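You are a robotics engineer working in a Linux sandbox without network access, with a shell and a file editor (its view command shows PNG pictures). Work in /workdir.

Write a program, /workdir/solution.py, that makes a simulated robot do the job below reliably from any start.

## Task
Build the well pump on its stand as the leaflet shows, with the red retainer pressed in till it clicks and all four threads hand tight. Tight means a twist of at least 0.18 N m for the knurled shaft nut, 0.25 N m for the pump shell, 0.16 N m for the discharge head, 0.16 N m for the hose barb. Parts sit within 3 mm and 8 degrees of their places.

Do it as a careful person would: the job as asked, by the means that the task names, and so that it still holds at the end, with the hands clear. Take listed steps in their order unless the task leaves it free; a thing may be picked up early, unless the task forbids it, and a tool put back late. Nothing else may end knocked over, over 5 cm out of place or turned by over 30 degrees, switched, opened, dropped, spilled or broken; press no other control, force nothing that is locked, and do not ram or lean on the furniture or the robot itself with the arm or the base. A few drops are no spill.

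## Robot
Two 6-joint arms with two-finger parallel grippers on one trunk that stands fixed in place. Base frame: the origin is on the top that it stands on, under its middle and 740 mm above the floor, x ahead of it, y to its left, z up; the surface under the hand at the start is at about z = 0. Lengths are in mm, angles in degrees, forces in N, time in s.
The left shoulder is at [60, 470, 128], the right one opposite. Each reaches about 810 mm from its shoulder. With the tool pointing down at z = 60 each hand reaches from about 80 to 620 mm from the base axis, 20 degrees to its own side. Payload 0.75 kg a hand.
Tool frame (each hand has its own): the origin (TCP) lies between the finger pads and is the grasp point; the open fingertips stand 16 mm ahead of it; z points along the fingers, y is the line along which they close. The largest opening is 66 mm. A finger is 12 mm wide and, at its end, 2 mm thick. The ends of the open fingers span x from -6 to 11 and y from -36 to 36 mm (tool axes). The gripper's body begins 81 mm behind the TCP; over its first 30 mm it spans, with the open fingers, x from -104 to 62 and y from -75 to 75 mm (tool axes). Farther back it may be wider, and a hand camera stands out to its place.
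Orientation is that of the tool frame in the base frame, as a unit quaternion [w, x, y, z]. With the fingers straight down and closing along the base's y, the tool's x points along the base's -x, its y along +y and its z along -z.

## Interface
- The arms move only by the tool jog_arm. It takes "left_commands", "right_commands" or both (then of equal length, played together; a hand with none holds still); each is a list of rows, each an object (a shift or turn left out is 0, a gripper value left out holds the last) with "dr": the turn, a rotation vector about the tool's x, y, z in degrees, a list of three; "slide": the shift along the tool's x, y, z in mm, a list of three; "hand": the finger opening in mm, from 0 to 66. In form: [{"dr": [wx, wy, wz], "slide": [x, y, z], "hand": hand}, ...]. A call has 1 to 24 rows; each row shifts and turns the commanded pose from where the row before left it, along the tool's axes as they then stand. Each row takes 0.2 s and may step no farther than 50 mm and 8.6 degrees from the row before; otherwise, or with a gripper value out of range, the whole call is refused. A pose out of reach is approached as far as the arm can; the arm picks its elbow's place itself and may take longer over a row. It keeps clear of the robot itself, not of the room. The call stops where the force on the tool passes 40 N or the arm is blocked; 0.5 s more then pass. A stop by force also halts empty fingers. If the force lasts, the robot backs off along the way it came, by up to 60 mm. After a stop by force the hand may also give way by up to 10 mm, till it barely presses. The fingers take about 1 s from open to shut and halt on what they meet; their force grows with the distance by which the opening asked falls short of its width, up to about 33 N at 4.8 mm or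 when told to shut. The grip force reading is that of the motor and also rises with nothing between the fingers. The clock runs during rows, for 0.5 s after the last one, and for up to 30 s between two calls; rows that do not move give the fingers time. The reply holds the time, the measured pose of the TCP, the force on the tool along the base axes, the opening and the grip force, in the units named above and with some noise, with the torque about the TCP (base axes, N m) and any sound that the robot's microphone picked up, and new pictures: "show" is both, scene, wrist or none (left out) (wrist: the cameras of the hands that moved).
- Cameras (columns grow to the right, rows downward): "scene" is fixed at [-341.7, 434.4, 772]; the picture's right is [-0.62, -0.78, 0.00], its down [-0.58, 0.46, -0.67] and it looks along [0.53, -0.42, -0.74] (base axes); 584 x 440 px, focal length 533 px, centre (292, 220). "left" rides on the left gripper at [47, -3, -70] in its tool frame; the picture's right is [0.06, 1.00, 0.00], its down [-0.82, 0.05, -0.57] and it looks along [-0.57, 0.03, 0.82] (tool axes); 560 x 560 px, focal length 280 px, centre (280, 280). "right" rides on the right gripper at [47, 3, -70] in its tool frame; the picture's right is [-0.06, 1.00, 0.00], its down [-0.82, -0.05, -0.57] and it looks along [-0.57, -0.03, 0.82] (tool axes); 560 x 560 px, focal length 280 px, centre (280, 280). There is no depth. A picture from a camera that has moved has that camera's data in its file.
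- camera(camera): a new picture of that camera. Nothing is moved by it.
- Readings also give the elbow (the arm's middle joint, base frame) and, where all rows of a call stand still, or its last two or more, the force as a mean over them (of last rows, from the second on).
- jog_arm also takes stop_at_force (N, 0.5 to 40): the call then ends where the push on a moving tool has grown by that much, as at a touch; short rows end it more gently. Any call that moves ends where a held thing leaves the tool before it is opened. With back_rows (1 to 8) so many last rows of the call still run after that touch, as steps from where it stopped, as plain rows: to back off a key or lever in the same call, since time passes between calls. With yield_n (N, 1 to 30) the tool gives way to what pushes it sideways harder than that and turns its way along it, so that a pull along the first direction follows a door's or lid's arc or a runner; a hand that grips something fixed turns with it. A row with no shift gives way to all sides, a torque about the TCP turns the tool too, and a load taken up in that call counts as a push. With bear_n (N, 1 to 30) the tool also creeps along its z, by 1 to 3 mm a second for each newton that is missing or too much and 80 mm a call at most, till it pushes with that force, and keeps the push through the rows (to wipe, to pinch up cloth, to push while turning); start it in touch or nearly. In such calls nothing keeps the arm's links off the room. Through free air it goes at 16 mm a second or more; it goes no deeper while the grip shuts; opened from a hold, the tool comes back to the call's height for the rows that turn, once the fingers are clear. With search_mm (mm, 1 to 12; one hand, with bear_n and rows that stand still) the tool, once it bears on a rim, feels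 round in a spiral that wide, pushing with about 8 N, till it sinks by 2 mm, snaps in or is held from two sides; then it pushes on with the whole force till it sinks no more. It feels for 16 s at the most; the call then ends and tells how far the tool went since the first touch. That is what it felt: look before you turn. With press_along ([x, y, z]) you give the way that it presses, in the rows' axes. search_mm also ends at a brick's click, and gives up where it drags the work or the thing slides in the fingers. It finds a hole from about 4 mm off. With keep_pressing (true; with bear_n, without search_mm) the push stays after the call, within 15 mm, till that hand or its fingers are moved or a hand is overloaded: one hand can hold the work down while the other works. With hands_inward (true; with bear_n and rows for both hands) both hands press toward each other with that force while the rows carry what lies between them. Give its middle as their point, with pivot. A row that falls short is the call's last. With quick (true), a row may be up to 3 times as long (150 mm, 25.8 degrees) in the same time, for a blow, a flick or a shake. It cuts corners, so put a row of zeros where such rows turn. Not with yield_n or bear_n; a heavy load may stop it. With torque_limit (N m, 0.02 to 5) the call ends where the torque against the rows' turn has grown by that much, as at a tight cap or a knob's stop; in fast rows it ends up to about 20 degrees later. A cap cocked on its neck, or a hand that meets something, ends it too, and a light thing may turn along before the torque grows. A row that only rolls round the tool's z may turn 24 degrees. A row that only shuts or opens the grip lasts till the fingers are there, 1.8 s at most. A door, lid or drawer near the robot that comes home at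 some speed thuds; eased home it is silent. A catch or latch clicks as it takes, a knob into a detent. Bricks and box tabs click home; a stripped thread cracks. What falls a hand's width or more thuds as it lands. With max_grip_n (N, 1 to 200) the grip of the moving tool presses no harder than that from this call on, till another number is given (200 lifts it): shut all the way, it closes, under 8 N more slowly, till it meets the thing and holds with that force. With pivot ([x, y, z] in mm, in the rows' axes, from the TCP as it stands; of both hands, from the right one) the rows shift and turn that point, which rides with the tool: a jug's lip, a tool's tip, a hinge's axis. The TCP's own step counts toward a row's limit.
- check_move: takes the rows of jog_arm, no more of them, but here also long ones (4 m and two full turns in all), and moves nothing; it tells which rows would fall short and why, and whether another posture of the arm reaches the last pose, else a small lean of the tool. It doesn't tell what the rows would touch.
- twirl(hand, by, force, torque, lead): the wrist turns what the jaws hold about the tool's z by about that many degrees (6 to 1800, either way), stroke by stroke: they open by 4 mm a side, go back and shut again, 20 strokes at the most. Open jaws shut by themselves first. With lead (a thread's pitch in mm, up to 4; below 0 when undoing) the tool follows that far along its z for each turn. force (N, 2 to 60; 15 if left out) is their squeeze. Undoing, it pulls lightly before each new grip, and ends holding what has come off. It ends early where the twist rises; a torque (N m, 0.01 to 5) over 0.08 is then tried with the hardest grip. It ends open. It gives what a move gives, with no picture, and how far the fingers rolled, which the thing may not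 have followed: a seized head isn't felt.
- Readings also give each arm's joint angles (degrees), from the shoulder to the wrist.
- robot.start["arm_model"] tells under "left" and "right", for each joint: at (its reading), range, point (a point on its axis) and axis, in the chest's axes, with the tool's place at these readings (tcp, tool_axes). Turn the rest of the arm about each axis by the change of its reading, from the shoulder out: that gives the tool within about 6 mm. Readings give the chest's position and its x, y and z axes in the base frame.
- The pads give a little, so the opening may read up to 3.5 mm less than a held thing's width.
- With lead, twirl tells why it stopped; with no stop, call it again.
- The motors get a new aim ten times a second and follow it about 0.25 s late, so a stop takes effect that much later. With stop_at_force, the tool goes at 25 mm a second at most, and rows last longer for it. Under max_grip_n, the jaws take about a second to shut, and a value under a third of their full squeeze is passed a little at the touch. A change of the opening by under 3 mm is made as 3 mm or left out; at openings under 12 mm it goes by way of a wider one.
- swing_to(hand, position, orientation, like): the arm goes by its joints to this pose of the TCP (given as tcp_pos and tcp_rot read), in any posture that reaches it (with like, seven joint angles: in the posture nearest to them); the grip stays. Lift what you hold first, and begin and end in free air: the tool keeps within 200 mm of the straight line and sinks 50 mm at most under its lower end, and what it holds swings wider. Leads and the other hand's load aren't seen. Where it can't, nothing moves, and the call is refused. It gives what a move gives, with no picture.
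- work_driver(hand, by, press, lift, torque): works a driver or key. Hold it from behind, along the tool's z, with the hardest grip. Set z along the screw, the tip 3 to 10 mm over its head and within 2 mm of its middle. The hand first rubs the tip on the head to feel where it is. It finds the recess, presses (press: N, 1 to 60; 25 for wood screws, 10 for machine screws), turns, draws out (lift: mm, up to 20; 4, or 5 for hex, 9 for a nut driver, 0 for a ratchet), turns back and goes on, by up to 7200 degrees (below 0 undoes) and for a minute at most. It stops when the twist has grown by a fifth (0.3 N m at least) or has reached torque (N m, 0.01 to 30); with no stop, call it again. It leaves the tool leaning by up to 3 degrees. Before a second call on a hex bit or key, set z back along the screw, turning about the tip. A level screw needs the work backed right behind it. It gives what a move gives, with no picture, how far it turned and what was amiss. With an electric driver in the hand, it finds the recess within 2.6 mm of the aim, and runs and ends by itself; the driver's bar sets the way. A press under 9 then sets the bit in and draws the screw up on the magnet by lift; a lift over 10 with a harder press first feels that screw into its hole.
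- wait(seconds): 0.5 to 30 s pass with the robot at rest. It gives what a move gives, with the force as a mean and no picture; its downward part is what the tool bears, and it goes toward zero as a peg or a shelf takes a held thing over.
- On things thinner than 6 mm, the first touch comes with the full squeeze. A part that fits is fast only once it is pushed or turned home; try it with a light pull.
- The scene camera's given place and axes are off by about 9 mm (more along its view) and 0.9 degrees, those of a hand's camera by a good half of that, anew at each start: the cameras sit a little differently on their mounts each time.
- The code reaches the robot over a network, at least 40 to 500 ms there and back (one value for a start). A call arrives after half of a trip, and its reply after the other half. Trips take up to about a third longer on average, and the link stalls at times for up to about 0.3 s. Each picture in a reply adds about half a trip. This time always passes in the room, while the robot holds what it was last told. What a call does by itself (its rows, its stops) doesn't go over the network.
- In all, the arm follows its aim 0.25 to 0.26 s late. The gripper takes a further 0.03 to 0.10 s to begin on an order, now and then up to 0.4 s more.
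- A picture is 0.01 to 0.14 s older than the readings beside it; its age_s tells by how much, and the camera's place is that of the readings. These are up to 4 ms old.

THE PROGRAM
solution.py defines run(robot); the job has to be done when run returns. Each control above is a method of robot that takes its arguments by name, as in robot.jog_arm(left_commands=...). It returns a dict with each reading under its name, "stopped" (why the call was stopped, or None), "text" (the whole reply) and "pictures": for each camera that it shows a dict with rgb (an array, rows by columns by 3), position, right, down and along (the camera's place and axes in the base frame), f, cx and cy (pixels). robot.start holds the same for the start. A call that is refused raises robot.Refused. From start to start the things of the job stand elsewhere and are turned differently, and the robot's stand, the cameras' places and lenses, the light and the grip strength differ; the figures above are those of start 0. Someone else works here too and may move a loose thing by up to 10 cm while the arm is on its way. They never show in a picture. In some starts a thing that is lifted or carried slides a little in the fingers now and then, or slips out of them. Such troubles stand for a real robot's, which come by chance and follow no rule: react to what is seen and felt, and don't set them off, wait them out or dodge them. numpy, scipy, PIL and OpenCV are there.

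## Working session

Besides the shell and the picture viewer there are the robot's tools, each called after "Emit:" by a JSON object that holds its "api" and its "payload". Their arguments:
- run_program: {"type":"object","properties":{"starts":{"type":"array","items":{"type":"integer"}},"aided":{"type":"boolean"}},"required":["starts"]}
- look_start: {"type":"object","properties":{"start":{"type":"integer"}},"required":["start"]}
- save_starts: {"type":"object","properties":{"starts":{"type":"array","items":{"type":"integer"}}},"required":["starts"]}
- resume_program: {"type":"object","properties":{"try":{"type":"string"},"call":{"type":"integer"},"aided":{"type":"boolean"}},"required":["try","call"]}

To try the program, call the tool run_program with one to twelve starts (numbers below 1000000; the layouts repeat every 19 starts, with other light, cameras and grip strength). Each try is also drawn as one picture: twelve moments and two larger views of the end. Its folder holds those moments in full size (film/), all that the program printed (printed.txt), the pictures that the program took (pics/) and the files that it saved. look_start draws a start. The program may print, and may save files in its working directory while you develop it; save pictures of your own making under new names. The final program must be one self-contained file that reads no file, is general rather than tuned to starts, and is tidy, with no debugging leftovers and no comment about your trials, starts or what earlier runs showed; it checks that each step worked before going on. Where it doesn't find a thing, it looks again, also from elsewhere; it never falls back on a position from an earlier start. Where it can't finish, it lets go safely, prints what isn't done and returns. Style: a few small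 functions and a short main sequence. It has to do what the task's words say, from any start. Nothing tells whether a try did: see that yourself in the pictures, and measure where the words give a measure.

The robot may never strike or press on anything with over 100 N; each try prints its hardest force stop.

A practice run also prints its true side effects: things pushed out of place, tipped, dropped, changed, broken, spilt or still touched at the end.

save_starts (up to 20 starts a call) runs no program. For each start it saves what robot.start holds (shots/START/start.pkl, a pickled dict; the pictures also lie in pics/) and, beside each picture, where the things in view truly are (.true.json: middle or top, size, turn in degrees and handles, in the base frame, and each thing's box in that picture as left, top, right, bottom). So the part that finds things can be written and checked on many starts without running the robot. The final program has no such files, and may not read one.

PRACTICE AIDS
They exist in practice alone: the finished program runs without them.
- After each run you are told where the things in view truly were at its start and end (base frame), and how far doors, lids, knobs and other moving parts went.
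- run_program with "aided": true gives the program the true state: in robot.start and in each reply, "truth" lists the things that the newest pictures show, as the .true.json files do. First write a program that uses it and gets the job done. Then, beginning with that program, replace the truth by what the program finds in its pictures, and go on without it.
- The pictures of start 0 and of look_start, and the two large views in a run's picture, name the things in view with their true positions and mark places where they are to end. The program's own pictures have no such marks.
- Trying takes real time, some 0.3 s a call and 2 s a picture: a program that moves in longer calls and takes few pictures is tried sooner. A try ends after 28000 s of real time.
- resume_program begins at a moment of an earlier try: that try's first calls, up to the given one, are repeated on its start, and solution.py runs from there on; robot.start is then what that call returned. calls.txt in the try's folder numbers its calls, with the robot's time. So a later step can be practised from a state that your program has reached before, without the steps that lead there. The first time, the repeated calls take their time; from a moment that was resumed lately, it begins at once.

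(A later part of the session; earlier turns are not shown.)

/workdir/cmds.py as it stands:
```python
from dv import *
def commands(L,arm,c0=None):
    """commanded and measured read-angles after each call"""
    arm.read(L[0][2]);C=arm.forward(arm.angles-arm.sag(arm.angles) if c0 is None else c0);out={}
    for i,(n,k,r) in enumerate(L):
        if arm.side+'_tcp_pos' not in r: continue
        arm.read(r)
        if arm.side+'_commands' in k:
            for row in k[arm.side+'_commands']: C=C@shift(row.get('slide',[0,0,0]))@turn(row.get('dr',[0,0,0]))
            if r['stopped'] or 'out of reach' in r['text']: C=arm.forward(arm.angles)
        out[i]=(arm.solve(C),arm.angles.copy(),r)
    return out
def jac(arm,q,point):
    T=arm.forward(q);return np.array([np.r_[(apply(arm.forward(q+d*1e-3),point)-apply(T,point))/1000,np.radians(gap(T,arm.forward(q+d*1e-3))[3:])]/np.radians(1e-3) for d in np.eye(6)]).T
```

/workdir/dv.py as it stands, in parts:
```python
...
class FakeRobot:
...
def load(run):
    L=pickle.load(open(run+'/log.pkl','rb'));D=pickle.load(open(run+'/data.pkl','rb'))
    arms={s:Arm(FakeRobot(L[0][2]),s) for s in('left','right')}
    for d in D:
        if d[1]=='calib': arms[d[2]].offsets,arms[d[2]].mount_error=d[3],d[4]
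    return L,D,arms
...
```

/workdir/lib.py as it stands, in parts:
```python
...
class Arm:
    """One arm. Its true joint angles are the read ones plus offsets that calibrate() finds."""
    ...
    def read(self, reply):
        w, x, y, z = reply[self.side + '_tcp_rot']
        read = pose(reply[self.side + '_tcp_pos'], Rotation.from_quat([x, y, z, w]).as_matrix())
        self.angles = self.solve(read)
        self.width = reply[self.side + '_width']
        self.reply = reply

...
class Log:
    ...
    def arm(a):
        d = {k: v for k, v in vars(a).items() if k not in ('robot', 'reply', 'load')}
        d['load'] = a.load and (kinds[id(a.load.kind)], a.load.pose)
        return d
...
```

```bash
cd /workdir && cat src/i_hand.py src/j_build.py
```

```text
# ---------------------------------------------------------------- taking and setting down

HOVER = 45.0    # how far over a part the hand looks at it
LIGHT, FIRM = 7.0, 29.0    # the push for what slides on, and for what is a tight fit


def opening_for(kind):
    return min(kind.waist[0] + 15, FULL_OPEN)


def grip_at(height, yaw, pitch):
    """The tool's pose in the frame of the part that it holds."""
    return tool(Z * height, yaw, pitch) @ shift(-PADS)


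def hover(T):
    """The tool's pose from which its open fingers come down round a part."""
    up = Z - T[:3, 1] * T[2, 1]
    return shift(HOVER * up / length(up)) @ T


def over(arm, place, height):
    """The tool's pose when what it holds is that high over a place."""
    return shift(arm.stand[:3, 2] * height) @ place @ inverse(arm.load.pose)


def height_over(arm, place):
    return (arm.pose @ arm.load.pose - place)[:3, 3] @ arm.stand[:3, 2]


def holds(arm):
    return arm.load is not None and -6 < arm.width - arm.load.kind.waist[0] < 3


def grips_on(bench, part, height, pitches):
    """The ways to take a part at this height of it: the cost, the arm, the yaw and the pitch."""
    rest_of_it = apply(part.pose, part.kind.shape.hull[part.kind.shape.hull[:, 2] > height + 25])
    for arm in bench.arms:
        points = np.vstack([bench.obstacles(arm, part), rest_of_it])
        for pitch in pitches:
            for yaw in range(0, 360, 10):
                T = part.pose @ grip_at(height, yaw, pitch)
                if abs(T[2, 1]) < 0.42 and T[2, 2] < -0.4:
                    cost = awkwardness(arm, [T, hover(T)], opening_for(part.kind), points) + 15 * abs(T[2, 1])
                    if cost < np.inf:
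                        yield cost + 3 * (arm.side != part.kind.side), arm, yaw, pitch


def look_at(arm, part, views):
    """Measures a loose part anew, with one more picture."""
    views.append(arm.look())
    T, support = measure(part.kind.shape, part.pose, views, 8, 8)
    dbg('look', part.kind.name, gap(part.pose, T), support)  #DBG
    if support < FOUND:
        raise Trouble('the %s is not where it was' % part.kind.name)
    part.pose = T


def pick(bench, arm, part, grip):
    """Grips a part, and lifts it unless it sits on the pump."""
    kind, views, arm.heard = part.kind, [], ''
    dbg('pick', arm.side, kind.name, part.pose[:3, 3], tilt_of(part.pose), 'pitch', 180 - tilt_of(grip))  #DBG
    bench.travel(arm, hover(part.pose @ grip), hand=opening_for(kind), look=True)
    look_at(arm, part, views)
    arm.go(hover(part.pose @ grip), part.pose @ grip, step=12, look=True)
    look_at(arm, part, views)
    arm.trim(part.pose @ grip, PADS, (1.8, 1.8, 1.8))
    if kind is IMPELLER:
        T = turned_to_socket(part.pose, views)
        dbg('socket', wrap(turn_of(inverse(T) @ part.pose)[2], 60))  #DBG
        part.pose = T @ turn(Z * 60 * round(turn_of(inverse(T) @ part.pose)[2] / 60))
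    arm.grip(0)
    dbg('gripped', arm.width, gap(arm.pose, part.pose @ grip))  #DBG
    arm.load = Part(kind, inverse(arm.pose) @ part.pose)
    arm.load.pose[1, 3] -= apply(arm.load.pose, apply(grip, PADS))[1]
    bench.parts.remove(part)
    if not holds(arm):
        raise Trouble('the fingers missed the %s' % kind.name)
    if not on_axis(arm, part.pose):
        arm.go(hover(arm.pose), step=15)


def look_at_load(arm):
    """Measures the part in the fingers anew. Returns the view with that part left out."""
    view, load = arm.look(), arm.load
    if not holds(arm):
        raise Trouble('the %s has slipped out of the fingers' % load.kind.name)
    T, support = measure(load.kind.shape, view.tool @ load.pose, [view], 9, 20)
    dbg('load', gap(load.pose, inverse(view.tool) @ T), support, arm.width)  #DBG
    if support < 0.7 * FOUND:
        raise Trouble('the %s has slid in the fingers' % load.kind.name)
    load.pose = inverse(view.tool) @ T
    view.cover(apply(T, load.kind.shape.hull))
    return view


def press(arm, place, lowest, seat=-np.inf, tight=-np.inf):
    """Brings the held part down over a place, as far as the lowest height or till it stays. Returns its height.

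    Short of its seat the push grows with what the part lags behind: up to a light one, or a firm one below tight.
    """
    force, height = 0.0, height_over(arm, place)
    while height > lowest + 1 and not arm.clicked:
        most, give = FIRM if height < tight else LIGHT, arm.give(arm.angles)[1]
        aim = max(height - np.clip((LIGHT + 2) * give, 5, 9), lowest)
        force = np.clip(force, 0, max(most + 2 - (height - aim) / give, 0))
        went_on = arm.feel(over(arm, place, aim), force)
        before, height = height, height_over(arm, place)
        force += (height - aim) / give
        dbg('press', (inverse(place) @ arm.pose @ arm.load.pose)[:3, 3], gap(over(arm, place, height), arm.pose)[3:], force, arm.reply.get(arm.side + '_mean force'))  #DBG
        if not went_on or (before - height < 1 and (force > most or height < seat + 0.8)):
            break
    return height


def withdraw(arm, opening):
    """Opens the fingers and draws them back, as far as the arm can."""
    arm.settle(5)
    arm.load = None
    arm.grip(opening)
    ways = [arm.pose @ shift(-Z * back) for back in (35, 25, 15, 5)]
    arm.go(next((T for T in ways if slack(arm, arm.solve(T)) > -4), ways[-1]), step=10, look=True)


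def release(bench, arm, shape, *places):
    """Lets go, and measures where the part has come to rest: where it was held or at one of the places."""
    kind, places = arm.load.kind, (arm.pose @ arm.load.pose,) + places
    withdraw(arm, opening_for(kind))
    views = [arm.look()]
    T, support = max((measure(shape, place, views, 8, 15) for place in places), key=lambda fit: fit[1])
    dbg('released', kind.name, gap(places[-1], T), support)  #DBG
    if support < FOUND:
        raise Trouble('the %s has not stayed where it was put' % kind.name)
    bench.parts.append(Part(kind, T))


def resting_place(bench, arm, load):
    """Where a held part can be set down with room round it: upright if the grip allows it, else lying."""
    shape, points = load.kind.shape, bench.obstacles(arm)
    square = turn(Z * (90 - yaw_of(load.pose[1, :3])))    # turns the fingers' closing line to y
    for lean in (0, 90, -90):
        attitude = turn(Y * lean) @ square
        hull = apply(attitude, shape.hull)
        attitude = shift(-np.r_[hull[:, :2].mean(0), hull[:, 2].min()]) @ attitude
        low = points[points[:, 2] < 120, :2]
        reach = (max(shape.radius, shape.height / 2) if lean else shape.radius) + 32
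        for spot in [spot for spot in arm.spots if length(low - spot[:2]).min() > reach][:25]:
            places = [shift(spot) @ turn(Z * yaw) @ attitude for yaw in range(0, 360, 15)]
            costs = [awkwardness(arm, [shift(Z * z) @ place @ inverse(load.pose) for z in (0, HOVER)],
                                 opening_for(load.kind), points) for place in places]
            if min(costs) < 6:
                return places[np.argmin(costs)]
    return None


def set_down(bench, arm):
    """Sets the held part down on a free spot of the table."""
    place = resting_place(bench, arm, arm.load)
    if place is None:
        raise Trouble('there is no place to set the %s down' % arm.load.kind.name)
    dbg('set down', place[:3, 3], tilt_of(place))  #DBG
    bench.travel(arm, over(arm, place, HOVER), look=True)
    look_at_load(arm)
    arm.go(over(arm, place, 25), step=8)
    press(arm, place, -8)
    release(bench, arm, arm.load.kind.shape)


def rearrange(bench, parts):
    """Takes one of the parts in whatever grip is possible, and sets it down where it is easier to take."""
    height = min(parts[0].kind.waist[1], 85)
    pitches = [*range(-60, 61, 10), -140, -130, 130, 140]
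    options = [(cost + abs(pitch) / 20, part, arm, yaw, pitch) for part in parts
               for cost, arm, yaw, pitch in grips_on(bench, part, height, pitches)]

    @cache
    def can_be_set_down(arm, pitch):
        return resting_place(bench, arm, Part(parts[0].kind, inverse(grip_at(height, 0, pitch)))) is not None

    for _, part, arm, yaw, pitch in sorted(options, key=lambda option: option[0]):
        if can_be_set_down(arm, pitch):
            pick(bench, arm, part, grip_at(height, yaw, pitch))
            look_at_load(arm)
            return set_down(bench, arm)
    raise Trouble('the %s cannot be gripped' % parts[0].kind.name)


# ---------------------------------------------------------------- building

# Where a part that did not go on is tried next: shifts along x and y, and a turn.
TRIALS = [(0, 0, 0), (0, 0, 0), (1.2, 0, 5), (-1.2, 0, -5), (0, 1.2, 10), (0, -1.2, -10),
          (1.6, 1.6, 16), (-1.6, -1.6, -16), (1.6, -1.6, 24), (-1.6, 1.6, -24)]


def fitting(bench, arm, step, held, angles):
    """The best way to bring a held part down the pump: the cost, its turn about the axis, the height to let go at."""
    points, best = bench.obstacles(arm, *bench.on_pump()), (np.inf, 0, step.rest)
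    for angle in angles:
        top = on_pump(arm, bench.pump.height + 12, angle) @ inverse(held)
        above, roll = awkwardness(arm, [top], opening_for(step.kind), points), abs(arm.solve(top)[3]) / 15
        for drop in range(0, step.drop + 1, 5):
            if above + roll + drop / 2 < best[0]:
                poses = [on_pump(arm, step.rest + drop + z, angle) @ inverse(held) for z in (-2, 25)]
                cost = max(above, awkwardness(arm, poses, opening_for(step.kind), points)) + roll + drop / 2
                best = min(best, (cost, angle, step.rest + drop))
    return best


def fetch(bench, step):
    """Takes a part for the step in a grip with which it can be fitted. Returns the arm that holds it."""
    height = step.kind.waist[1]

    @cache
    def afterwards(arm, yaw, pitch):
        return fitting(bench, arm, step, inverse(grip_at(height, yaw, pitch)), range(0, 360, step.symmetry))[0] + pitch / 20

    for _ in range(4):
        parts = bench.on_pump() or [part for part in bench.parts if part.kind is step.kind]
        if not parts:
            raise Trouble('no %s is to be seen' % step.kind.name)
        options = [(cost + afterwards(arm, yaw % step.symmetry, pitch), part, arm, yaw, pitch)
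                   for part in parts if tilt_of(part.pose) < 45
                   for cost, arm, yaw, pitch in grips_on(bench, part, height, (0, 10, 20, 30, 38, 45, 52))]
        cost, part, arm, yaw, pitch = min(options, key=lambda option: option[0], default=[np.inf] * 5)
        dbg('fetch', cost)  #DBG
        if cost < 30 or (cost < np.inf and bench.on_pump()):
            pick(bench, arm, part, grip_at(height, yaw, pitch))
            return arm
        rearrange(bench, parts)
    raise Trouble('the %s cannot be gripped as it has to be' % step.kind.name)


def look_at_work(bench, arm):
    """Measures the held part and the pump in one picture; only the shell leaves too little of the pump to see."""
    view = look_at_load(arm)
    if arm.load.kind is not SHELL:
        look_at_stand(bench, arm, [view])


def backs_off(arm, axis):
    """Lifts the held part a little, too weakly to lift the pump with it. Tells whether it came free."""
    arm.settle()
    for _ in range(2):
        height = height_over(arm, axis)
        arm.feel(over(arm, axis, height + 5.5))
        dbg('back', height_over(arm, axis) - height, arm.reply.get(arm.side + '_mean force'))  #DBG
        if height_over(arm, axis) < height + 2:
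            arm.settle()
            return False
    return True


def pass_gate(bench, arm, step, angle, gate, goal):
    """Brings the held part past a gate and down to the goal. Where it catches, it is lifted and tried anew."""
    for x, y, twist in TRIALS:
        axis = shift([x, y, 0]) @ on_pump(arm, 0, angle + twist * (step.kind is IMPELLER))
        if height_over(arm, axis) > gate + 3:
            arm.go(over(arm, axis, gate + 5), step=5)
            arm.trim(over(arm, axis, gate + 5), arm.load.pose[:3, 3], (0.8, 0.8, 3))
        gate = press(arm, axis, goal - 6 * (goal == step.rest), step.rest, step.tight)
        if gate < goal + 1.5:
            return
        dbg('CAUGHT', gate, goal)  #DBG
        if not backs_off(arm, axis):
            break
        look_at_work(bench, arm)
    raise Trouble('the %s does not go on' % step.kind.name)


def fit(bench, arm, step):
    """Brings the held part down the pump's axis to its rest, and lets go."""
    angles = range(0, 360, step.symmetry)
    if on_axis(arm, arm.pose @ arm.load.pose):
        now = turn_of(inverse(arm.stand) @ arm.pose @ arm.load.pose)[2]
        angle, end = now - wrap(now, step.symmetry), step.rest
        if height_over(arm, arm.stand) > step.tight - 4:
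            backs_off(arm, on_pump(arm, 0, angle))
    else:
        angle = None
        for _ in range(3):
            before, (cost, angle, end) = angle, fitting(bench, arm, step, arm.load.pose, angles)
            dbg('fitting', cost, angle, end, arm.solve(over(arm, on_pump(arm, 0, angle), end)))  #DBG
            if cost == np.inf:
                raise Trouble('the %s sits badly in the fingers' % step.kind.name)
            if before is not None and abs(wrap(angle - before)) <= 10:
                break
            bench.travel(arm, over(arm, on_pump(arm, 0, angle), bench.pump.height + 12), look=True)
            look_at_work(bench, arm)
    height = height_over(arm, arm.stand)
    gates = [gate for gate in step.gates if gate < height] or [height - 10 * (height > step.tight)]
    for gate, goal in zip(gates, [gate + 10 for gate in gates[1:]] + [end]):
        pass_gate(bench, arm, step, angle, gate, goal)
    release(bench, arm, bench.shape_on_axis(step), on_pump(arm, step.rest, angle))


def sits(bench, step, lowest, highest):
    """Whether the step's part stands straight on the pump, between these heights."""
    poses = [inverse(bench.busy.stand) @ part.pose for part in bench.on_pump()]
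    return any(length(T[:2, 3]) < 3 and lowest - 3 < T[2, 3] < highest + 2 and tilt_of(T) < 6 for T in poses)


def click_in(bench, step):
    """Presses the retainer home with the fingertips, one on either side of the poppet's stem."""
    if bench.busy.clicked:
        return
    arm, held = bench.nearer_arm(), inverse(grip_at(step.kind.shape.height + 4.5, 0, 0))
    axis = on_pump(arm, 0, fitting(bench, arm, step, held, range(0, 360, 10))[1])
    above = shift(15 * Z) @ axis @ shift(Z * step.rest) @ inverse(held)
    bench.travel(arm, above, hand=22)
    arm.trim(above, PADS, (1.5, 1.5, 5))
    arm.load = Part(step.kind, held)
    press(arm, axis, step.seat - 9, tight=step.rest + 3)
    arm.load = None
    arm.go(shift(20 * Z) @ above, step=10)
    arm.grip(opening_for(step.kind))
    if not arm.clicked:
        raise Trouble('the retainer has not clicked')


def tighten(arm, step):
    """Turns the gripped part on in small steps till its twist is well over the one asked for."""
    pitch, twist = step.thread
    arm.roll(10)
    friction, twists = np.clip(arm.twist, 0.05, 0.12), [0] * 5
    arm.grip(0)
    arm.settle(5)   # pressed down, the stand does not turn along
    for _ in range(30):
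        arm.roll(3.0 if pitch < 2 else 1.5)
        twists.append(arm.twist - friction)
        dbg('twist', arm.angles[5], arm.twist, arm.width)  #DBG
        if min(twists[-2:]) > twist + 0.1 or min(twists[-6:]) > twist + 0.03:
            return
    raise Trouble('the %s does not get tight' % step.kind.name)


def screw(bench, step):
    """Turns the part that rests on its thread down to its seat, stroke by stroke, and tightens it."""
    (part,), (pitch, _), arm = bench.on_pump(), step.thread, bench.nearer_arm()
    shape, opening = bench.shape_on_axis(step), opening_for(step.kind)
    height = (inverse(bench.busy.stand) @ part.pose)[2, 3]
    part.pose = on_pump(arm, height)

    def upright(height, roll):
        """The tool's pose round the part when that is at this height, with the last joint at roll."""
        middle = apply(inverse(arm.stand), part.pose[:3, 3]) * (1, 1, 0)
        T = arm.stand @ tool(middle + Z * (height + step.kind.waist[1] + PADS[2]), 0)
        return T @ turn(Z * (roll - arm.solve(T)[5]))

    def look():
        part.pose, support = measure(shape, part.pose, [arm.look()], 8, 8)
        dbg('on thread', (inverse(arm.stand) @ part.pose)[:3, 3], tilt_of(part.pose), support)  #DBG

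    def ready(height, roll):
        arm.roll(roll - arm.angles[5])
        arm.trim(upright(height, roll), PADS * Z, (1.3, 1.3, 2.5))

    bench.travel(arm, upright(height + 12, 0), hand=opening, look=True)
    look()
    arm.go(upright(height, 0), step=4)
    for stroke in range(int((height - step.seat) / pitch / 0.85) + 4):
        ready(max(height - stroke * pitch * 0.85, step.seat), -160)
        arm.grip(0, force=15)
        snug = not arm.roll(320, pitch * 0.85, torque_limit=0.12)
        dbg('stroke', apply(inverse(arm.stand) @ arm.pose, PADS * Z), arm.angles[5], arm.width, arm.twist)  #DBG
        if snug:
            arm.settle()
        arm.grip(opening)
        if snug:
            break
    ready(step.seat, -40)
    part.pose = shift(Z * (step.seat - height)) @ part.pose
    look()
    if not sits(bench, step, step.seat, step.seat):
        raise Trouble('the %s has not run down its thread' % step.kind.name)
    tighten(arm, step)
    withdraw(arm, opening)


def free_hand(bench):
    """Leaves the hand empty and clear of things: a held part is set down, unless it sits fast on the pump."""
    arm = bench.busy
    if not holds(arm):
        return withdraw(arm, min(max(arm.width, 25) + 15, FULL_OPEN))
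    T = arm.pose @ arm.load.pose
    if on_axis(arm, T) and height_over(arm, arm.stand) < bench.pump.height + 5:
        axis = on_pump(arm, 0, turn_of(inverse(arm.stand) @ T)[2])
        if not backs_off(arm, axis):
            return release(bench, arm, bench.shape_on_axis(bench.todo[0]))
        arm.go(over(arm, axis, bench.pump.height + 12), step=8)
    set_down(bench, arm)


def recover(bench, step):
    """After a mishap: frees the hand and looks for the parts again, on the other side too if need be."""
    free_hand(bench)
    for arm in sorted(bench.arms, key=lambda arm: arm is not bench.busy):
        look_around(bench, arm)
        if step.kind not in bench.missing():
            break


def install(bench, step):
    """Does one step of the leaflet and checks it; after a mishap it is begun anew."""
    for attempt in range(7):
        try:
            if attempt:
                recover(bench, step)
            if not sits(bench, step, step.seat, step.rest):
                fit(bench, fetch(bench, step), step)
            if not sits(bench, step, step.seat, step.rest):
                raise Trouble('the %s is not home' % step.kind.name)
            if step.kind is RETAINER:
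                click_in(bench, step)
            if step.thread:
                screw(bench, step)
            bench.finish(step, *bench.on_pump())
            return look_at_stand(bench, bench.busy, [bench.busy.look()])
        except Trouble as trouble:
            dbg('TROUBLE', trouble)  #DBG
            print('Trying again:', trouble)
            if step in bench.done:
                return
    raise Trouble('the %s could not be fitted' % step.kind.name)


def run(robot):
    bench = Bench(robot)
    try:
        survey(bench)
        for step in LEAFLET:
            checkpoint(bench)  #DBG
            install(bench, step)
        bench.park()
        print('The pump is built.')
    except (Trouble, robot.Refused) as trouble:
        dbg('GAVE UP', trouble)  #DBG
        print('Stopped, as %s. Not done: %s.' % (trouble, ', '.join(step.kind.name for step in bench.todo)))
        for tidy_up in (lambda: free_hand(bench), bench.park):
            with suppress(Trouble, robot.Refused, AttributeError):
                tidy_up()
```

```bash
cd /workdir && ls runs | tail -8 && cat st.py ctx.sh ed.py build.py tw.py && OMP_NUM_THREADS=1 python st.py 037
```

```text
035_start1
035_start2
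036_start1
037_start1
037_start11
037_start14
037_start2
037_start4
"""st.py RUNNO: per start: step times, catches, twists, low supports"""
import sys,re,glob
for f in sorted(glob.glob('runs/%s_start*/dbg.txt'%sys.argv[1]),key=lambda f:int(re.search(r'start(\d+)',f)[1])):
    step='';ev=[];tw={};low={};t0=0;times=[];fmax={};prev=None
    for l in open(f):
        w=l.split()
        if len(w)<3: continue
        if w[2]=='=====': step=w[3];t=int(w[1][:-1]);times.append(t-t0);t0=t
        if w[2] in('CAUGHT',): ev.append('%s@%s C%s'%(step,w[0],w[3]))
        if w[2]=='CUT' and 'torque' not in l: ev.append('%s@%s CUT'%(step,w[0]))
        if w[2]=='TROUBLE': ev.append('%s@%s T:%s'%(step,w[0],' '.join(w[4:])[-34:]))
        if w[2]=='set': ev.append('%s@%s set'%(step,w[0]))
        if w[2]=='SOUND': ev.append(w[3])
        if w[2]=='twist': tw.setdefault(step,[]).append(float(w[4]))
        if w[2]=='press':
            z=float(re.findall(r'\[([^\]]*)\]',l)[0].split()[2]);F=float(l.split(']')[2].split()[0])
            if prev and prev-z>5 and step in('s1','s3','s5','s7','s9'): fmax[step]=max(fmax.get(step,0),F)
            prev=z
        if w[2] in('look','load','stand','released'):
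            s=float(l.split(']')[-1].split()[0])
            if s<low.get(w[2],(9,))[0]: low[w[2]]=(s,step+'@'+w[0])
    print(f.split('/')[1],'| twist',{k:'%.2f/%d'%(v[-1],len(v)) for k,v in tw.items()},'| slide',[round(v) for v in fmax.values()],'|',' '.join('%s %.2f %s'%(k,*v) for k,v in low.items()))
    print('    ','; '.join(ev))
    if '-t' in sys.argv: print('    ',times)
#!/bin/bash
# ctx.sh RUNDIR [before] [max]
grep -v -E " (trim|twist) " $1/dbg.txt | grep -B${2:-3} -m${3:-3} -E "TROUBLE|GAVE|Traceback" | cut -c1-${4:-150}
def sub(p,a,b):
    p='/workdir/src/'+p+'.py';s=open(p).read();assert s.count(a)==1,(p,s.count(a),a);open(p,'w').write(s.replace(a,b))
def func(p,name,new):
    import re
    p='/workdir/src/'+p+'.py';s=open(p).read()
    m=re.search(r'^( *)(def|class) %s\b'%name,s,re.M);ind=m.group(1)
    e=re.search(r'\n\n+(?=%s\S)|\n\n+(?=\S)|\n\Z'%ind,s[m.start():])
    end=m.start()+e.start()
    open(p,'w').write(s[:m.start()]+new.strip('\n')+s[end:])
"""build.py final | build.py [-x extra.py] [-r RUNDIR checkpoint] [-l LAST]"""
import sys,glob,re,pickle,zlib,base64,os
def source(extra=None,final=False):
    s=''.join(open(f).read() for f in sorted(glob.glob('/workdir/src/[a-y]_*.py')))
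    if final: return ''.join(l for l in s.splitlines(True) if not l.rstrip().endswith('#DBG'))
    s+=open('/workdir/src/z_dev.py').read()
    if extra: s+='\n'+open(extra).read()
    return s
if __name__=='__main__':
    A=sys.argv[1:];opt=lambda k,n=1:A[A.index(k)+1:A.index(k)+1+n] if k in A else [None]*n
    s=source(final=True) if 'final' in A else source(opt('-x')[0])+'\nrun = logged(run)\n'
    if '-l' in A: s+='LAST = %s\n'%opt('-l')[0]
    if '-r' in A:
        run,name=opt('-r',2);D=pickle.load(open(run+'/data.pkl','rb'))
        d=[d for d in D if d[1]=='state' and d[2]==name][-1];off=d[0]+sum(x[2] for x in D if x[1]=='offset')+int(opt('-o')[0] or 0)
        s+='import zlib,base64\nOFFSET=%d\nRESUME=(%r,zlib.decompress(base64.b64decode(%r)))\n'%(off,d[2],base64.b64encode(zlib.compress(d[3])))
        print('resume at call',off)
    compile(s,'solution.py','exec');open('/workdir/solution.py','w').write(s);open('/workdir/lib.py','w').write(source())
from cmds import *
for run in sys.argv[1:]:
    L=pickle.load(open(run+'/log.pkl','rb'));calls=[int(l.split()[0]) for l in open(run+'/dbg.txt') if ' twist ' in l]
    groups=np.split(np.array(calls),np.where(np.diff(calls)>1)[0]+1)
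    for g in groups:
        side='left' if 'left_commands' in L[g[0]][1] else 'right';arm=Arm(FakeRobot(L[0][2]),side)
        print(run[5:],side,g[0]);q0=None;c=0;rows=[]
        for i in range(g[0]-3,g[-1]+1):
            r=L[i][2];arm.read(r);q0=arm.angles[5] if q0 is None else q0
            if i>=g[0]: c+=sum(x.get('dr',[0,0,0])[2] for x in L[i][1][side+'_commands'])
            T={t['name']:t['yaw'] for t in r.get('truth',[])}
            rows.append([c,arm.angles[5]-q0,r[side+'_ft_torque'][2]*100,r[side+'_contact_force'][2]])
        for n,x in zip(('cmd','q','T','Fz'),np.array(rows).T): print('  %3s'%n,' '.join('%5.1f'%v if n in'q' else '%5.0f'%v for v in x))
037_start1 | twist {'s12': '0.34/12', 's13': '0.64/7', 's14': '0.35/12', 's17': '0.87/4'} | slide [16, 9, 20, 21, 3] | look 0.51 s0@24 load 0.53 s6@216 stand 0.43 s2@117 released 0.54 s4@176
     s10@313 CUT; s10@313 T:left arm was held up; s12@382 T:shaft nut is not home; s13@467 set; s15@639 T:valve poppet is not home; snap
037_start2 | twist {'s12': '0.46/14', 's13': '0.50/6', 's14': '0.36/9'} | slide [16, 13, 5, 18, 1] | look 0.28 s15@716 load 0.43 s15@611 stand 0.35 s2@124 released 0.49 s2@124
     s11@356 T:bearing sleeve is not home; s15@596 C212.12; s15@607 C220.78; s15@618 C225.24; s15@634 T:valve poppet is not home; s15@651 T:valve poppet is not where it was; s15@667 T:valve poppet is not where it was; s15@684 T:valve poppet is not where it was; s15@701 T:valve poppet is not where it was; s15@716 T:valve poppet is not where it was; s15@733 T:valve poppet is not where it was
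037_start4 | twist {'s12': '0.41/9', 's13': '0.57/11', 's14': '0.34/10', 's17': '0.34/2'} | slide [8, 6, 13, 12, 2] | stand -70.51 @22 look 0.34 s15@702 load 0.42 s17@798 released 0.48 s4@207
     s0@29 CUT; s0@29 T: screen slipped out of the fingers; s11@389 C185.47; s15@652 T:valve poppet is not home; s15@668 T:valve poppet is not where it was; s15@685 T:valve poppet is not where it was; s15@702 T:valve poppet is not where it was; s15@718 T:valve poppet is not where it was; s15@735 T:valve poppet is not where it was; snap; s17@774 T:hose barb is not where it was
037_start11 | twist {} | slide [13, 18, 15, 17, 3] | look 0.42 s6@225 load 0.41 s8@317 stand 0.33 s0@59 released 0.44 s5@222
     s0@59 T:stand is not where it was; s6@229 T:fingers missed the diffuser; s8@313 C122.35; s11@390 T:bearing sleeve is not home; s11@402 T:bearing sleeve cannot be gripped; s11@415 T:bearing sleeve cannot be gripped; s11@428 T:bearing sleeve cannot be gripped; s11@441 T:bearing sleeve cannot be gripped; s11@453 T:bearing sleeve cannot be gripped; s11@463 T:bearing sleeve cannot be gripped
037_start14 | twist {'s12': '0.39/7', 's13': '0.59/10', 's14': '0.33/9'} | slide [12, 9, 8, 21, 3] | stand 0.36 s0@75 look 0.18 s1@78 load 0.49 s0@42 released 0.50 s8@331
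     s1@78 T:impeller is not where it was; s12@411 T:shaft nut is not home; s15@644 T:valve poppet is not home; s15@660 T:valve poppet is not where it was; s15@676 T:valve poppet is not where it was; s15@692 T:valve poppet is not where it was; s15@708 T:valve poppet is not where it was; s15@725 T:valve poppet is not where it was; s15@742 T:valve poppet is not where it was
```

```bash
cd /workdir && for s in 1 2 4 14; do echo == $s; awk '/===== s15/,/===== s16/' runs/037_start$s/dbg.txt | grep -v " trim " | head -48 | cut -c1-130 | tail -n +2 | grep -E "released|TROUBLE|CAUGHT|look|on axis|load|back|found|gripped" | head -24; done
```

```text
== 1
619 1354s look valve poppet [-0.42 0.21 0.46 0.52 0.25 -0.01] 0.58
620 1357s look valve poppet [ 0.01 -0.02 -0.03 -0.13 -0.41 -0. ] 0.61
625 1363s gripped 10.60 [-0.81 1.07 1.78 -0.27 0.19 0.57]
627 1369s load [ 0.19 -0.39 -0.37 -0.7 -0.08 0. ] 0.59 10.60
628 1372s load [ 0.62 -0.31 1.32 0.69 0.61 0.01] 0.55 10.60
629 1376s load [-0.24 0.27 -0.22 -0.36 -0.18 0.01] 0.58 10.60
639 1393s released valve poppet [-0.95 -0.95 5.88 2.16 -0.26 0.04] 0.57
639 1393s TROUBLE the valve poppet is not home
654 1439s on axis [ -0.46 -0.8 204.6 ] 0.46
== 2
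584 1306s look valve poppet [-0.17 0.24 -0.01 0.15 0.03 -0. ] 0.63
585 1309s look valve poppet [ 0.07 -0.02 0.26 0.02 -0.14 -0. ] 0.61
586 1311s gripped 10.50 [-0.27 -0.24 0.18 0.01 -0.26 0.18]
588 1317s load [ 0.45 0.7 -0.77 0.19 -0.2 -0.01] 0.66 10.50
596 1331s CAUGHT 212.12 204
598 1334s back 10.17 [-1.19, -4.7, -2.93]
599 1336s back 10.78 [-1.57, -5.07, -3.47]
600 1336s load [ 0.71 0.42 -0.54 -0.84 0.76 -0.01] 0.69 10.50
607 1348s CAUGHT 220.78 204
609 1351s back 2.99 [-1.89, -5.31, -3.13]
610 1353s back 3.18 [-1.75, -4.92, -3.06]
611 1353s load [ 4.1 -1.7 -1.99 2.79 1.55 -0.05] 0.43 10.60
618 1364s CAUGHT 225.24 204
620 1368s back 3.83 [-1.84, -6.01, -3.63]
621 1370s back 4.82 [-1.49, -4.02, -3.28]
622 1370s load [-4.17 1.58 0.81 -2.13 -2.61 -0.02] 0.69 10.60
634 1390s released valve poppet [-1.03 -0.03 3.65 0.89 0.53 0.04] 0.62
634 1390s TROUBLE the valve poppet is not home
649 1437s on axis [ 5.14 -3.01 204.54] 0.55
650 1443s look valve poppet [-0.3 -0.99 3.45 -1.38 0.73 0.07] 0.47
651 1445s look valve poppet [ 0.36 -0.11 0.52 0.8 -0.73 -0.07] 0.34
651 1445s TROUBLE the valve poppet is not where it was
665 1492s on axis [ 3.1 -1.74 204.35] 0.52
== 4
635 1253s look valve poppet [ 0.33 0.13 1.64 0.8 -0.43 0.01] 0.63
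636 1256s look valve poppet [ 0.16 0.09 -0.09 0.22 -0.19 0. ] 0.60
637 1257s gripped 10.50 [-0.17 -0.85 1.21 0.56 -0.47 0.19]
639 1263s load [-0. -0.24 4.19 0.13 0.56 -0.23] 0.60 10.50
652 1283s released valve poppet [-1.38 -0.93 4.18 0.83 -0.03 0. ] 0.53
652 1283s TROUBLE the valve poppet is not home
667 1323s on axis [ -3.77 2.91 204.57] 0.46
668 1329s look valve poppet [ 0.36 1.93 10.66 13.06 -4.08 0.03] 0.39
668 1329s TROUBLE the valve poppet is not where it was
683 1370s on axis [ -2.96 1.89 204.53] 0.46
684 1376s look valve poppet [-1.03 0.49 3.4 0.63 1.64 0.22] 0.44
685 1378s look valve poppet [ 1.25 -0.84 7.07 4.86 -3.25 -0.34] 0.38
685 1378s TROUBLE the valve poppet is not where it was
700 1421s on axis [ 2.31 -2.07 205.52] 0.47
701 1427s look valve poppet [ 0.67 2.35 1.2 5.09 -1.24 -0.07] 0.43
702 1430s look valve poppet [-0.24 -0.19 -0.75 -0.59 0.61 0.01] 0.34
702 1430s TROUBLE the valve poppet is not where it was
717 1472s on axis [ -1.76 2.41 204.59] 0.47
718 1479s look valve poppet [ 0.15 5.71 7.41 11.25 -2.07 0.36] 0.37
718 1479s TROUBLE the valve poppet is not where it was
733 1521s on axis [ -3.86 3.71 204.59] 0.48
734 1527s look valve poppet [-1.81 -0.34 2.75 -1.62 1.96 0.17] 0.43
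== 14
629 1220s look valve poppet [0.54 0.08 2.81 0.36 0.24 0. ] 0.61
630 1223s look valve poppet [ 0.04 0.24 -0.35 0.29 -0.03 -0. ] 0.60
632 1225s gripped 10.50 [ 1.01 0.25 0.26 -0.44 0.16 0.05]
634 1230s load [ 0.11 -1.22 2.13 0.3 1.1 0.02] 0.64 10.50
644 1245s released valve poppet [-1.12 -0.96 6.23 1.71 0.14 -0.01] 0.63
644 1245s TROUBLE the valve poppet is not home
659 1287s on axis [ 1.55 -5.47 204.69] 0.52
659 1287s found hose barb [ 164.11 -344.94 0.93] 0.00 0.53
660 1293s look valve poppet [-0.39 -0.71 2.21 0.4 0.5 0.07] 0.31
660 1293s TROUBLE the valve poppet is not where it was
675 1335s on axis [ -0.06 -4.84 204.31] 0.50
676 1341s look valve poppet [-1.23 -1.01 5.2 3.39 0.89 0.17] 0.38
676 1341s TROUBLE the valve poppet is not where it was
691 1380s on axis [ 0.25 -3.28 204.7 ] 0.46
692 1386s look valve poppet [-1.22 0.56 8.45 13.05 3.89 0.26] 0.39
692 1386s TROUBLE the valve poppet is not where it was
707 1427s on axis [ 1.17 -6.44 204.41] 0.57
708 1432s look valve poppet [-0.69 -3.22 3.08 -3.08 -0.03 0.01] 0.40
708 1432s TROUBLE the valve poppet is not where it was
723 1473s on axis [ 0.93 -5.03 204.47] 0.51
724 1479s look valve poppet [ 0.7 -1.95 2.85 -2.36 -1.41 -0.15] 0.43
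725 1481s look valve poppet [-0. -0.08 0.8 0.68 -0.36 -0.03] 0.36
725 1481s TROUBLE the valve poppet is not where it was
```

```bash
cd /workdir && OMP_NUM_THREADS=1 python tw.py runs/037_start1 runs/037_start4 runs/037_start2 runs/037_start14 | cut -c1-130; cat tr.py rel.py
```

```text
037_start1 right 448
  cmd     0     0     0     3     6     9    12    15    18    21    24    27    30    33    36
    q   0.0   0.0   0.0   2.3   5.2   8.2  11.0  14.1  17.2  20.2  23.4  26.3  29.3  31.9  34.8
    T     2     0    -6    -2     2     9    10    20    15    22    22    28    29    34    34
   Fz     0     0    -5     2    -2     2     0     0     0    -4     1    -3    -2     2    -3
037_start1 right 536
  cmd     0     0     0     2     3     4     6     8     9    10
    q   0.0  -0.1  -0.1   1.1   2.2   3.7   5.1   6.6   7.6   8.8
    T     5     0     2     9    13    17    26    37    47    64
   Fz    -1     2     1    -1    -1    -2    -1    -1    -1    -4
037_start1 right 604
  cmd     0     0     0     2     3     4     6     8     9    10    12    14    15    16    18
    q   0.0   0.3   0.3   1.2   2.7   4.2   5.9   7.3   8.6  10.0  12.0  13.4  14.6  16.1  17.5
    T     2     4     3    15    18    19    21    22    20    21    29    32    30    35    35
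   Fz    -1     0     7     3     6     9     6    10     7     9     7     9     7     7     4
037_start1 right 734
  cmd     0     0     0     2     3     4     6
    q   0.0   0.0   0.0   0.5   1.9   2.6   4.2
    T     7     9     6    33    33    82    87
   Fz     0    -0     0    -0    -0    -0    -1
037_start4 right 484
  cmd     0     0     0     3     6     9    12    15    18    21    24    27
    q   0.0   0.2   0.2   2.5   5.3   8.2  11.5  14.2  17.1  19.9  22.8  26.0
    T     4    -6   -14     7    18    19    27    29    28    32    35    41
   Fz    -0     3    -6    -5    -6     0     0    -6    -4    -6     1    -6
037_start4 right 558
  cmd     0     0     0     2     3     4     6     8     9    10    12    14    15    16
    q   0.0   0.2   0.2   0.7   2.0   3.5   5.5   6.8   8.1   9.5  11.5  12.5  13.8  15.1
    T     4    12    -4    39    41    38    15    20    21    25    23    37    50    57
   Fz     0     0    -1    -0     2     2     2     0    -1     1     0     1    -0    -1
037_start4 right 622
  cmd     0     0     0     2     3     4     6     8     9    10    12    14    15
    q   0.0   0.4   0.4   0.8   2.4   3.8   5.2   6.7   8.1   9.8  10.9  12.5  14.3
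    T     5    -8   -17    20    27    23    25    23    26    28    29    32    34
   Fz    -2     0    -0     1    -0     0     2     1     2     1     0    -0    -0
037_start4 right 847
  cmd     0     0     0     2     3
    q   0.0   0.1   0.1   0.6   2.0
    T     1    -2     1    34    34
   Fz     1     3    -1    -3    -6
037_start2 right 438
  cmd     0     0     0     3     6     9    12    15    18    21    24    27    30    33    36    39    42
    q   0.0  -0.0   0.1   2.3   5.3   8.1  11.2  14.0  17.0  20.1  23.0  25.8  28.7  31.5  34.7  37.6  40.7
    T     3   -10    -6    -1    13    13    19    17    26    18    24    27    27    35    33    44    46
   Fz    -0    -1    -0     1     2     2    -0     0     0    -0     2    -0     0     0    -0     1     0
037_start2 right 518
  cmd     0     0     0     2     3     4     6     8     9
    q   0.0   0.0   0.0   1.0   2.3   3.8   5.0   6.7   7.6
    T     1     0     7    19    25    31    33    41    50
   Fz     1     2     4     6     5     6     4     1     0
037_start2 right 572
  cmd     0     0     0     2     3     4     6     8     9    10    12    14
    q   0.0   0.4   0.3   0.9   2.2   4.2   5.3   6.7   8.1   9.9  11.2  12.9
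    T     6    17    -2    19    21    21    24    29    27    32    37    36
   Fz     1     1     2     2     3     1     5     2     6     2     1     1
037_start14 right 482
  cmd     0     0     0     3     6     9    12    15    18    21
    q   0.0   0.2   0.2   2.7   5.6   8.5  11.2  14.0  17.0  20.3
    T     1    -1   -11    16    20    27    29    33    34    39
   Fz     1     1     4     0    -0     4     2     1    -1    -1
037_start14 right 552
  cmd     0     0     0     2     3     4     6     8     9    10    12    14    15
    q   0.0   0.1   0.1   1.0   2.7   4.0   5.4   7.0   8.4   9.6  11.3  12.7  13.9
    T     3     9     1    33    21    20    20    17    17    28    39    52    59
   Fz     1     1    -3    -3     1     0     1     0    -1    -0    -4     1     0
037_start14 right 617
  cmd     0     0     0     2     3     4     6     8     9    10    12    14
    q   0.0   0.1   0.2   0.9   2.5   3.7   5.5   6.6   8.3   9.8  10.9  12.6
    T     6    18     6    19    22    24    24    32    30    28    37    33
   Fz    -1    -0     0     0    -1     2     4    -0     1     1    -0    -0
"""tr.py RUN name [lo hi]: truth of a thing merged with dbg lines"""
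import pickle,sys,re
run,name=sys.argv[1:3];lo,hi=map(int,(sys.argv[3:5] or (0,99999)))
L=pickle.load(open(run+'/log.pkl','rb'));out=[];last=None
for i,(n,k,r) in enumerate(L):
    T=r.get('truth',[]);st=[t for t in T if t['name']=='pump stand']
    t=[t for t in T if name in t['name']]
    if t and st:
        t=min(t,key=lambda t:abs(t['centre'][0]-st[0]['centre'][0])+abs(t['centre'][1]-st[0]['centre'][1])-t['centre'][2])
        s='   T %g %g z%g yaw%g tilt%s | stand yaw %g'%(t['centre'][0]-st[0]['centre'][0],t['centre'][1]-st[0]['centre'][1],t['centre'][2]-t['size'][2]/2,t['yaw'],t.get('tilt'),st[0]['yaw'])
        if s!=last: out.append((i,1,'%d%s'%(i,s)));last=s
for l in open(run+'/dbg.txt'): out.append((int(l.split()[0]),0,l.rstrip()[:170]))
for i,_,s in sorted(out,key=lambda x:x[:2]):
    if lo<=i<=hi: print(s)
import sys,re,glob,collections,numpy as np
np.set_printoptions(precision=2,suppress=True,linewidth=200)
R=collections.defaultdict(list)
for f in sorted(glob.glob('runs/%s_start*/dbg.txt'%sys.argv[1])):
    for l in open(f):
        m=re.search(r'released ([a-z ]+) \[(.*)\] (\S+)',l)
        if m: R[m[1]].append([*map(float,m[2].split()),float(m[3])])
for k,v in R.items():
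    v=np.array(v);print('%-15s'%k,len(v),'dz',np.sort(v[:,2])[[0,len(v)//2,-1]],'xy max %.1f tilt max %.1f'%(np.hypot(v[:,0],v[:,1]).max(),np.hypot(v[:,3],v[:,4]).max()),'support',np.sort(v[:,6])[[0,len(v)//2]])
```

```bash
cd /workdir && cat > tmp/q.py <<'E'
import sys;sys.path.insert(0,'/workdir')
from cmds import *
for run,lo,hi,name in (('runs/037_start1',724,740,'barb'),('runs/037_start4',838,851,'barb'),('runs/037_start4',552,571,'shell')):
    L=pickle.load(open(run+'/log.pkl','rb'));arm=Arm(FakeRobot(L[0][2]),'right')
    print(run)
    for i in range(lo,hi):
        n,k,r=L[i]
        if 'right_tcp_pos' not in r: continue
        arm.read(r)
        T={t['name']:t['yaw'] for t in r.get('truth',[]) if name in t['name'] or 'stand' in t['name'] or 'head' in t['name']}
        print(i,'%.1f'%sum(x.get('dr',[0,0,0])[2] for x in k.get('right_commands',[])),r['right_joint angles'][-3:],r['right_ft_torque'],r['right_contact_force'],r['right_width'],list(T.values()),r['stopped'] and r['stopped'][:20])
E
OMP_NUM_THREADS=1 python tmp/q.py
```

```text
runs/037_start1
724 0.0 [-1.1, 103.8, -34.5] [0.03, 0.02, -0.3] [-0.9, -1.1, -5.1] 48.5 [154.0] None
725 0.0 [-1.1, 103.6, -34.8] [-0.03, 0.0, -0.05] [0.4, 3.4, 1.1] 64.6 [154.0] None
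726 -5.2 [-1.2, 104.1, -40.1] [0.04, -0.01, -0.04] [-0.2, 1.0, -0.2] 64.6 [154.0] None
727 3.2 [-1.3, 103.2, -37.9] [-0.01, 0.03, 0.05] [1.6, 4.1, 1.8] 64.6 [154.0] None
728 0.6 [-1.6, 103.6, -36.7] [0.08, -0.02, 0.01] [0.9, 2.0, 0.3] 64.6 [154.0] None
729 -0.1 [-1.4, 103.1, -36.6] [-0.02, -0.01, 0.03] [1.5, 0.2, 0.1] 64.6 [154.0] None
731 10.0 [-1.2, 102.8, -26.6] [0.06, 0.03, 0.07] [-0.3, -0.6, 0.3] 64.6 [154.0] None
732 0.0 [-1.2, 102.8, -26.6] [-0.01, 0.05, 0.09] [0.9, 1.9, -0.4] 49.2 [154.0] None
733 0.1 [-1.2, 102.8, -26.6] [0.04, 0.03, 0.06] [0.4, -1.4, 0.5] 49.2 [154.0] None
734 1.5 [-1.2, 102.8, -26.0] [-0.03, -0.19, 0.33] [1.5, 2.8, -0.5] 49.2 [154.0] None
735 1.5 [-1.2, 102.8, -24.5] [-0.06, -0.29, 0.33] [1.3, 2.2, -0.3] 49.0 [154.0] None
736 1.5 [-1.1, 102.8, -23.9] [-0.01, -0.24, 0.82] [1.2, 0.6, -0.5] 49.2 [154.0] None
737 1.5 [-1.1, 102.9, -22.3] [0.02, -0.13, 0.87] [0.9, -1.1, -0.6] 49.2 [154.0] None
738 -1.8 [-1.1, 102.9, -22.2] [0.08, -0.02, 0.19] [0.2, -1.1, 0.4] 49.2 [154.0] None
739 0.0 [-1.1, 103.0, -22.2] [0.01, 0.03, 0.0] [0.2, -1.1, -1.1] 65.3 [154.0] None
runs/037_start4
838 -60.8 [-2.2, 103.4, -40.0] [0.04, 0.03, 0.02] [0.5, -1.0, -1.4] 65.4 [18.0] None
839 -5.3 [-1.6, 103.4, -45.7] [-0.05, -0.02, -0.04] [-1.4, -3.7, -2.0] 65.4 [18.0] None
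840 1.2 [-1.8, 103.0, -44.6] [0.06, 0.03, 0.04] [2.0, 2.6, 2.1] 65.4 [18.0] None
841 0.2 [-1.8, 103.1, -44.5] [-0.05, 0.02, 0.05] [0.0, 0.4, 0.6] 65.4 [18.0] None
842 0.1 [-1.8, 102.9, -44.5] [-0.03, 0.01, 0.06] [-0.8, -1.0, -0.8] 65.4 [18.0] None
844 10.0 [-1.9, 102.7, -34.4] [-0.03, 0.0, 0.01] [0.8, 0.4, 0.7] 65.4 [18.0] None
845 0.0 [-2.0, 102.9, -34.4] [-0.07, 0.31, -0.02] [0.4, 0.6, 3.2] 50.5 [18.0] None
846 -0.2 [-1.9, 102.9, -34.4] [0.0, -0.14, 0.01] [0.3, 2.6, -0.9] 50.5 [18.0] None
847 1.5 [-1.9, 102.9, -33.9] [0.11, -0.14, 0.34] [0.2, 0.7, -3.4] 50.5 [18.0] None
848 1.5 [-1.8, 102.9, -32.5] [0.04, -0.24, 0.34] [0.2, -0.8, -5.6] 50.5 [18.0] None
849 -1.1 [-1.9, 102.9, -32.5] [0.14, -0.12, 0.08] [1.5, 1.7, -5.4] 50.5 [18.0] None
850 0.0 [-1.7, 103.2, -32.5] [0.02, -0.04, -0.02] [-0.1, 1.6, 1.0] 65.4 [18.0] None
runs/037_start4
552 -0.5 [-1.9, 90.9, -44.3] [0.04, 0.04, 0.03] [-0.6, -1.9, -0.2] 66.0 [18.0, -77.0] None
553 -0.0 [-1.2, 90.5, -44.4] [-0.08, -0.01, -0.01] [0.3, 3.0, 0.7] 66.0 [18.0, -77.0] None
555 10.0 [-1.2, 90.1, -35.1] [0.01, -0.03, 0.04] [-0.3, 3.6, 0.1] 66.0 [18.0, -77.0] None
556 0.0 [-1.2, 90.5, -35.0] [-0.09, -0.08, 0.12] [0.3, 1.7, 0.3] 55.5 [18.0, -77.0] None
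557 -0.4 [-1.2, 90.5, -35.0] [-0.05, -0.05, -0.04] [0.2, 1.3, -1.4] 55.5 [18.0, -77.0] None
558 1.5 [-1.3, 90.6, -34.5] [0.07, 0.1, 0.39] [0.2, 0.6, -0.3] 55.5 [18.0, -77.0] None
559 1.5 [-1.3, 90.6, -33.2] [-0.1, 0.12, 0.41] [1.5, 2.7, 1.6] 55.5 [18.0, -77.0] None
560 1.5 [-1.3, 90.5, -31.6] [-0.1, 0.19, 0.38] [1.4, 4.0, 1.6] 55.5 [18.0, -78.0] None
561 1.5 [-1.3, 90.7, -29.7] [-0.02, -0.02, 0.15] [1.4, 0.3, 2.2] 54.9 [18.0, -78.0] None
562 1.5 [-1.4, 90.8, -28.4] [0.01, -0.06, 0.2] [0.3, 0.4, 0.1] 54.6 [18.0, -78.0] None
563 1.5 [-1.4, 91.0, -26.9] [0.05, -0.21, 0.21] [-1.6, -2.4, -0.6] 54.2 [18.0, -78.0] None
564 1.5 [-1.5, 91.2, -25.7] [0.03, -0.1, 0.25] [-0.4, -2.8, 0.7] 54.2 [18.0, -78.0] None
565 1.5 [-1.4, 91.0, -23.7] [-0.09, 0.08, 0.23] [0.5, -1.2, 0.5] 53.9 [18.0, -78.0] None
566 1.5 [-1.4, 91.0, -22.6] [0.03, 0.01, 0.37] [-0.8, -1.1, 0.6] 53.9 [18.0, -78.0] None
567 1.5 [-1.4, 91.0, -21.3] [0.09, -0.03, 0.5] [0.9, -1.3, -0.2] 53.9 [18.0, -78.0] None
568 1.5 [-1.4, 91.0, -20.0] [0.05, -0.05, 0.57] [0.6, -2.7, -0.7] 53.9 [18.0, -79.0] None
569 -1.6 [-1.4, 91.0, -20.0] [0.22, 0.14, -0.04] [-1.0, -0.8, -0.7] 53.9 [18.0, -79.0] None
570 0.0 [-1.7, 91.4, -20.0] [0.04, 0.02, 0.0] [-0.7, -2.7, -2.7] 66.0 [18.0, -79.0] None
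```

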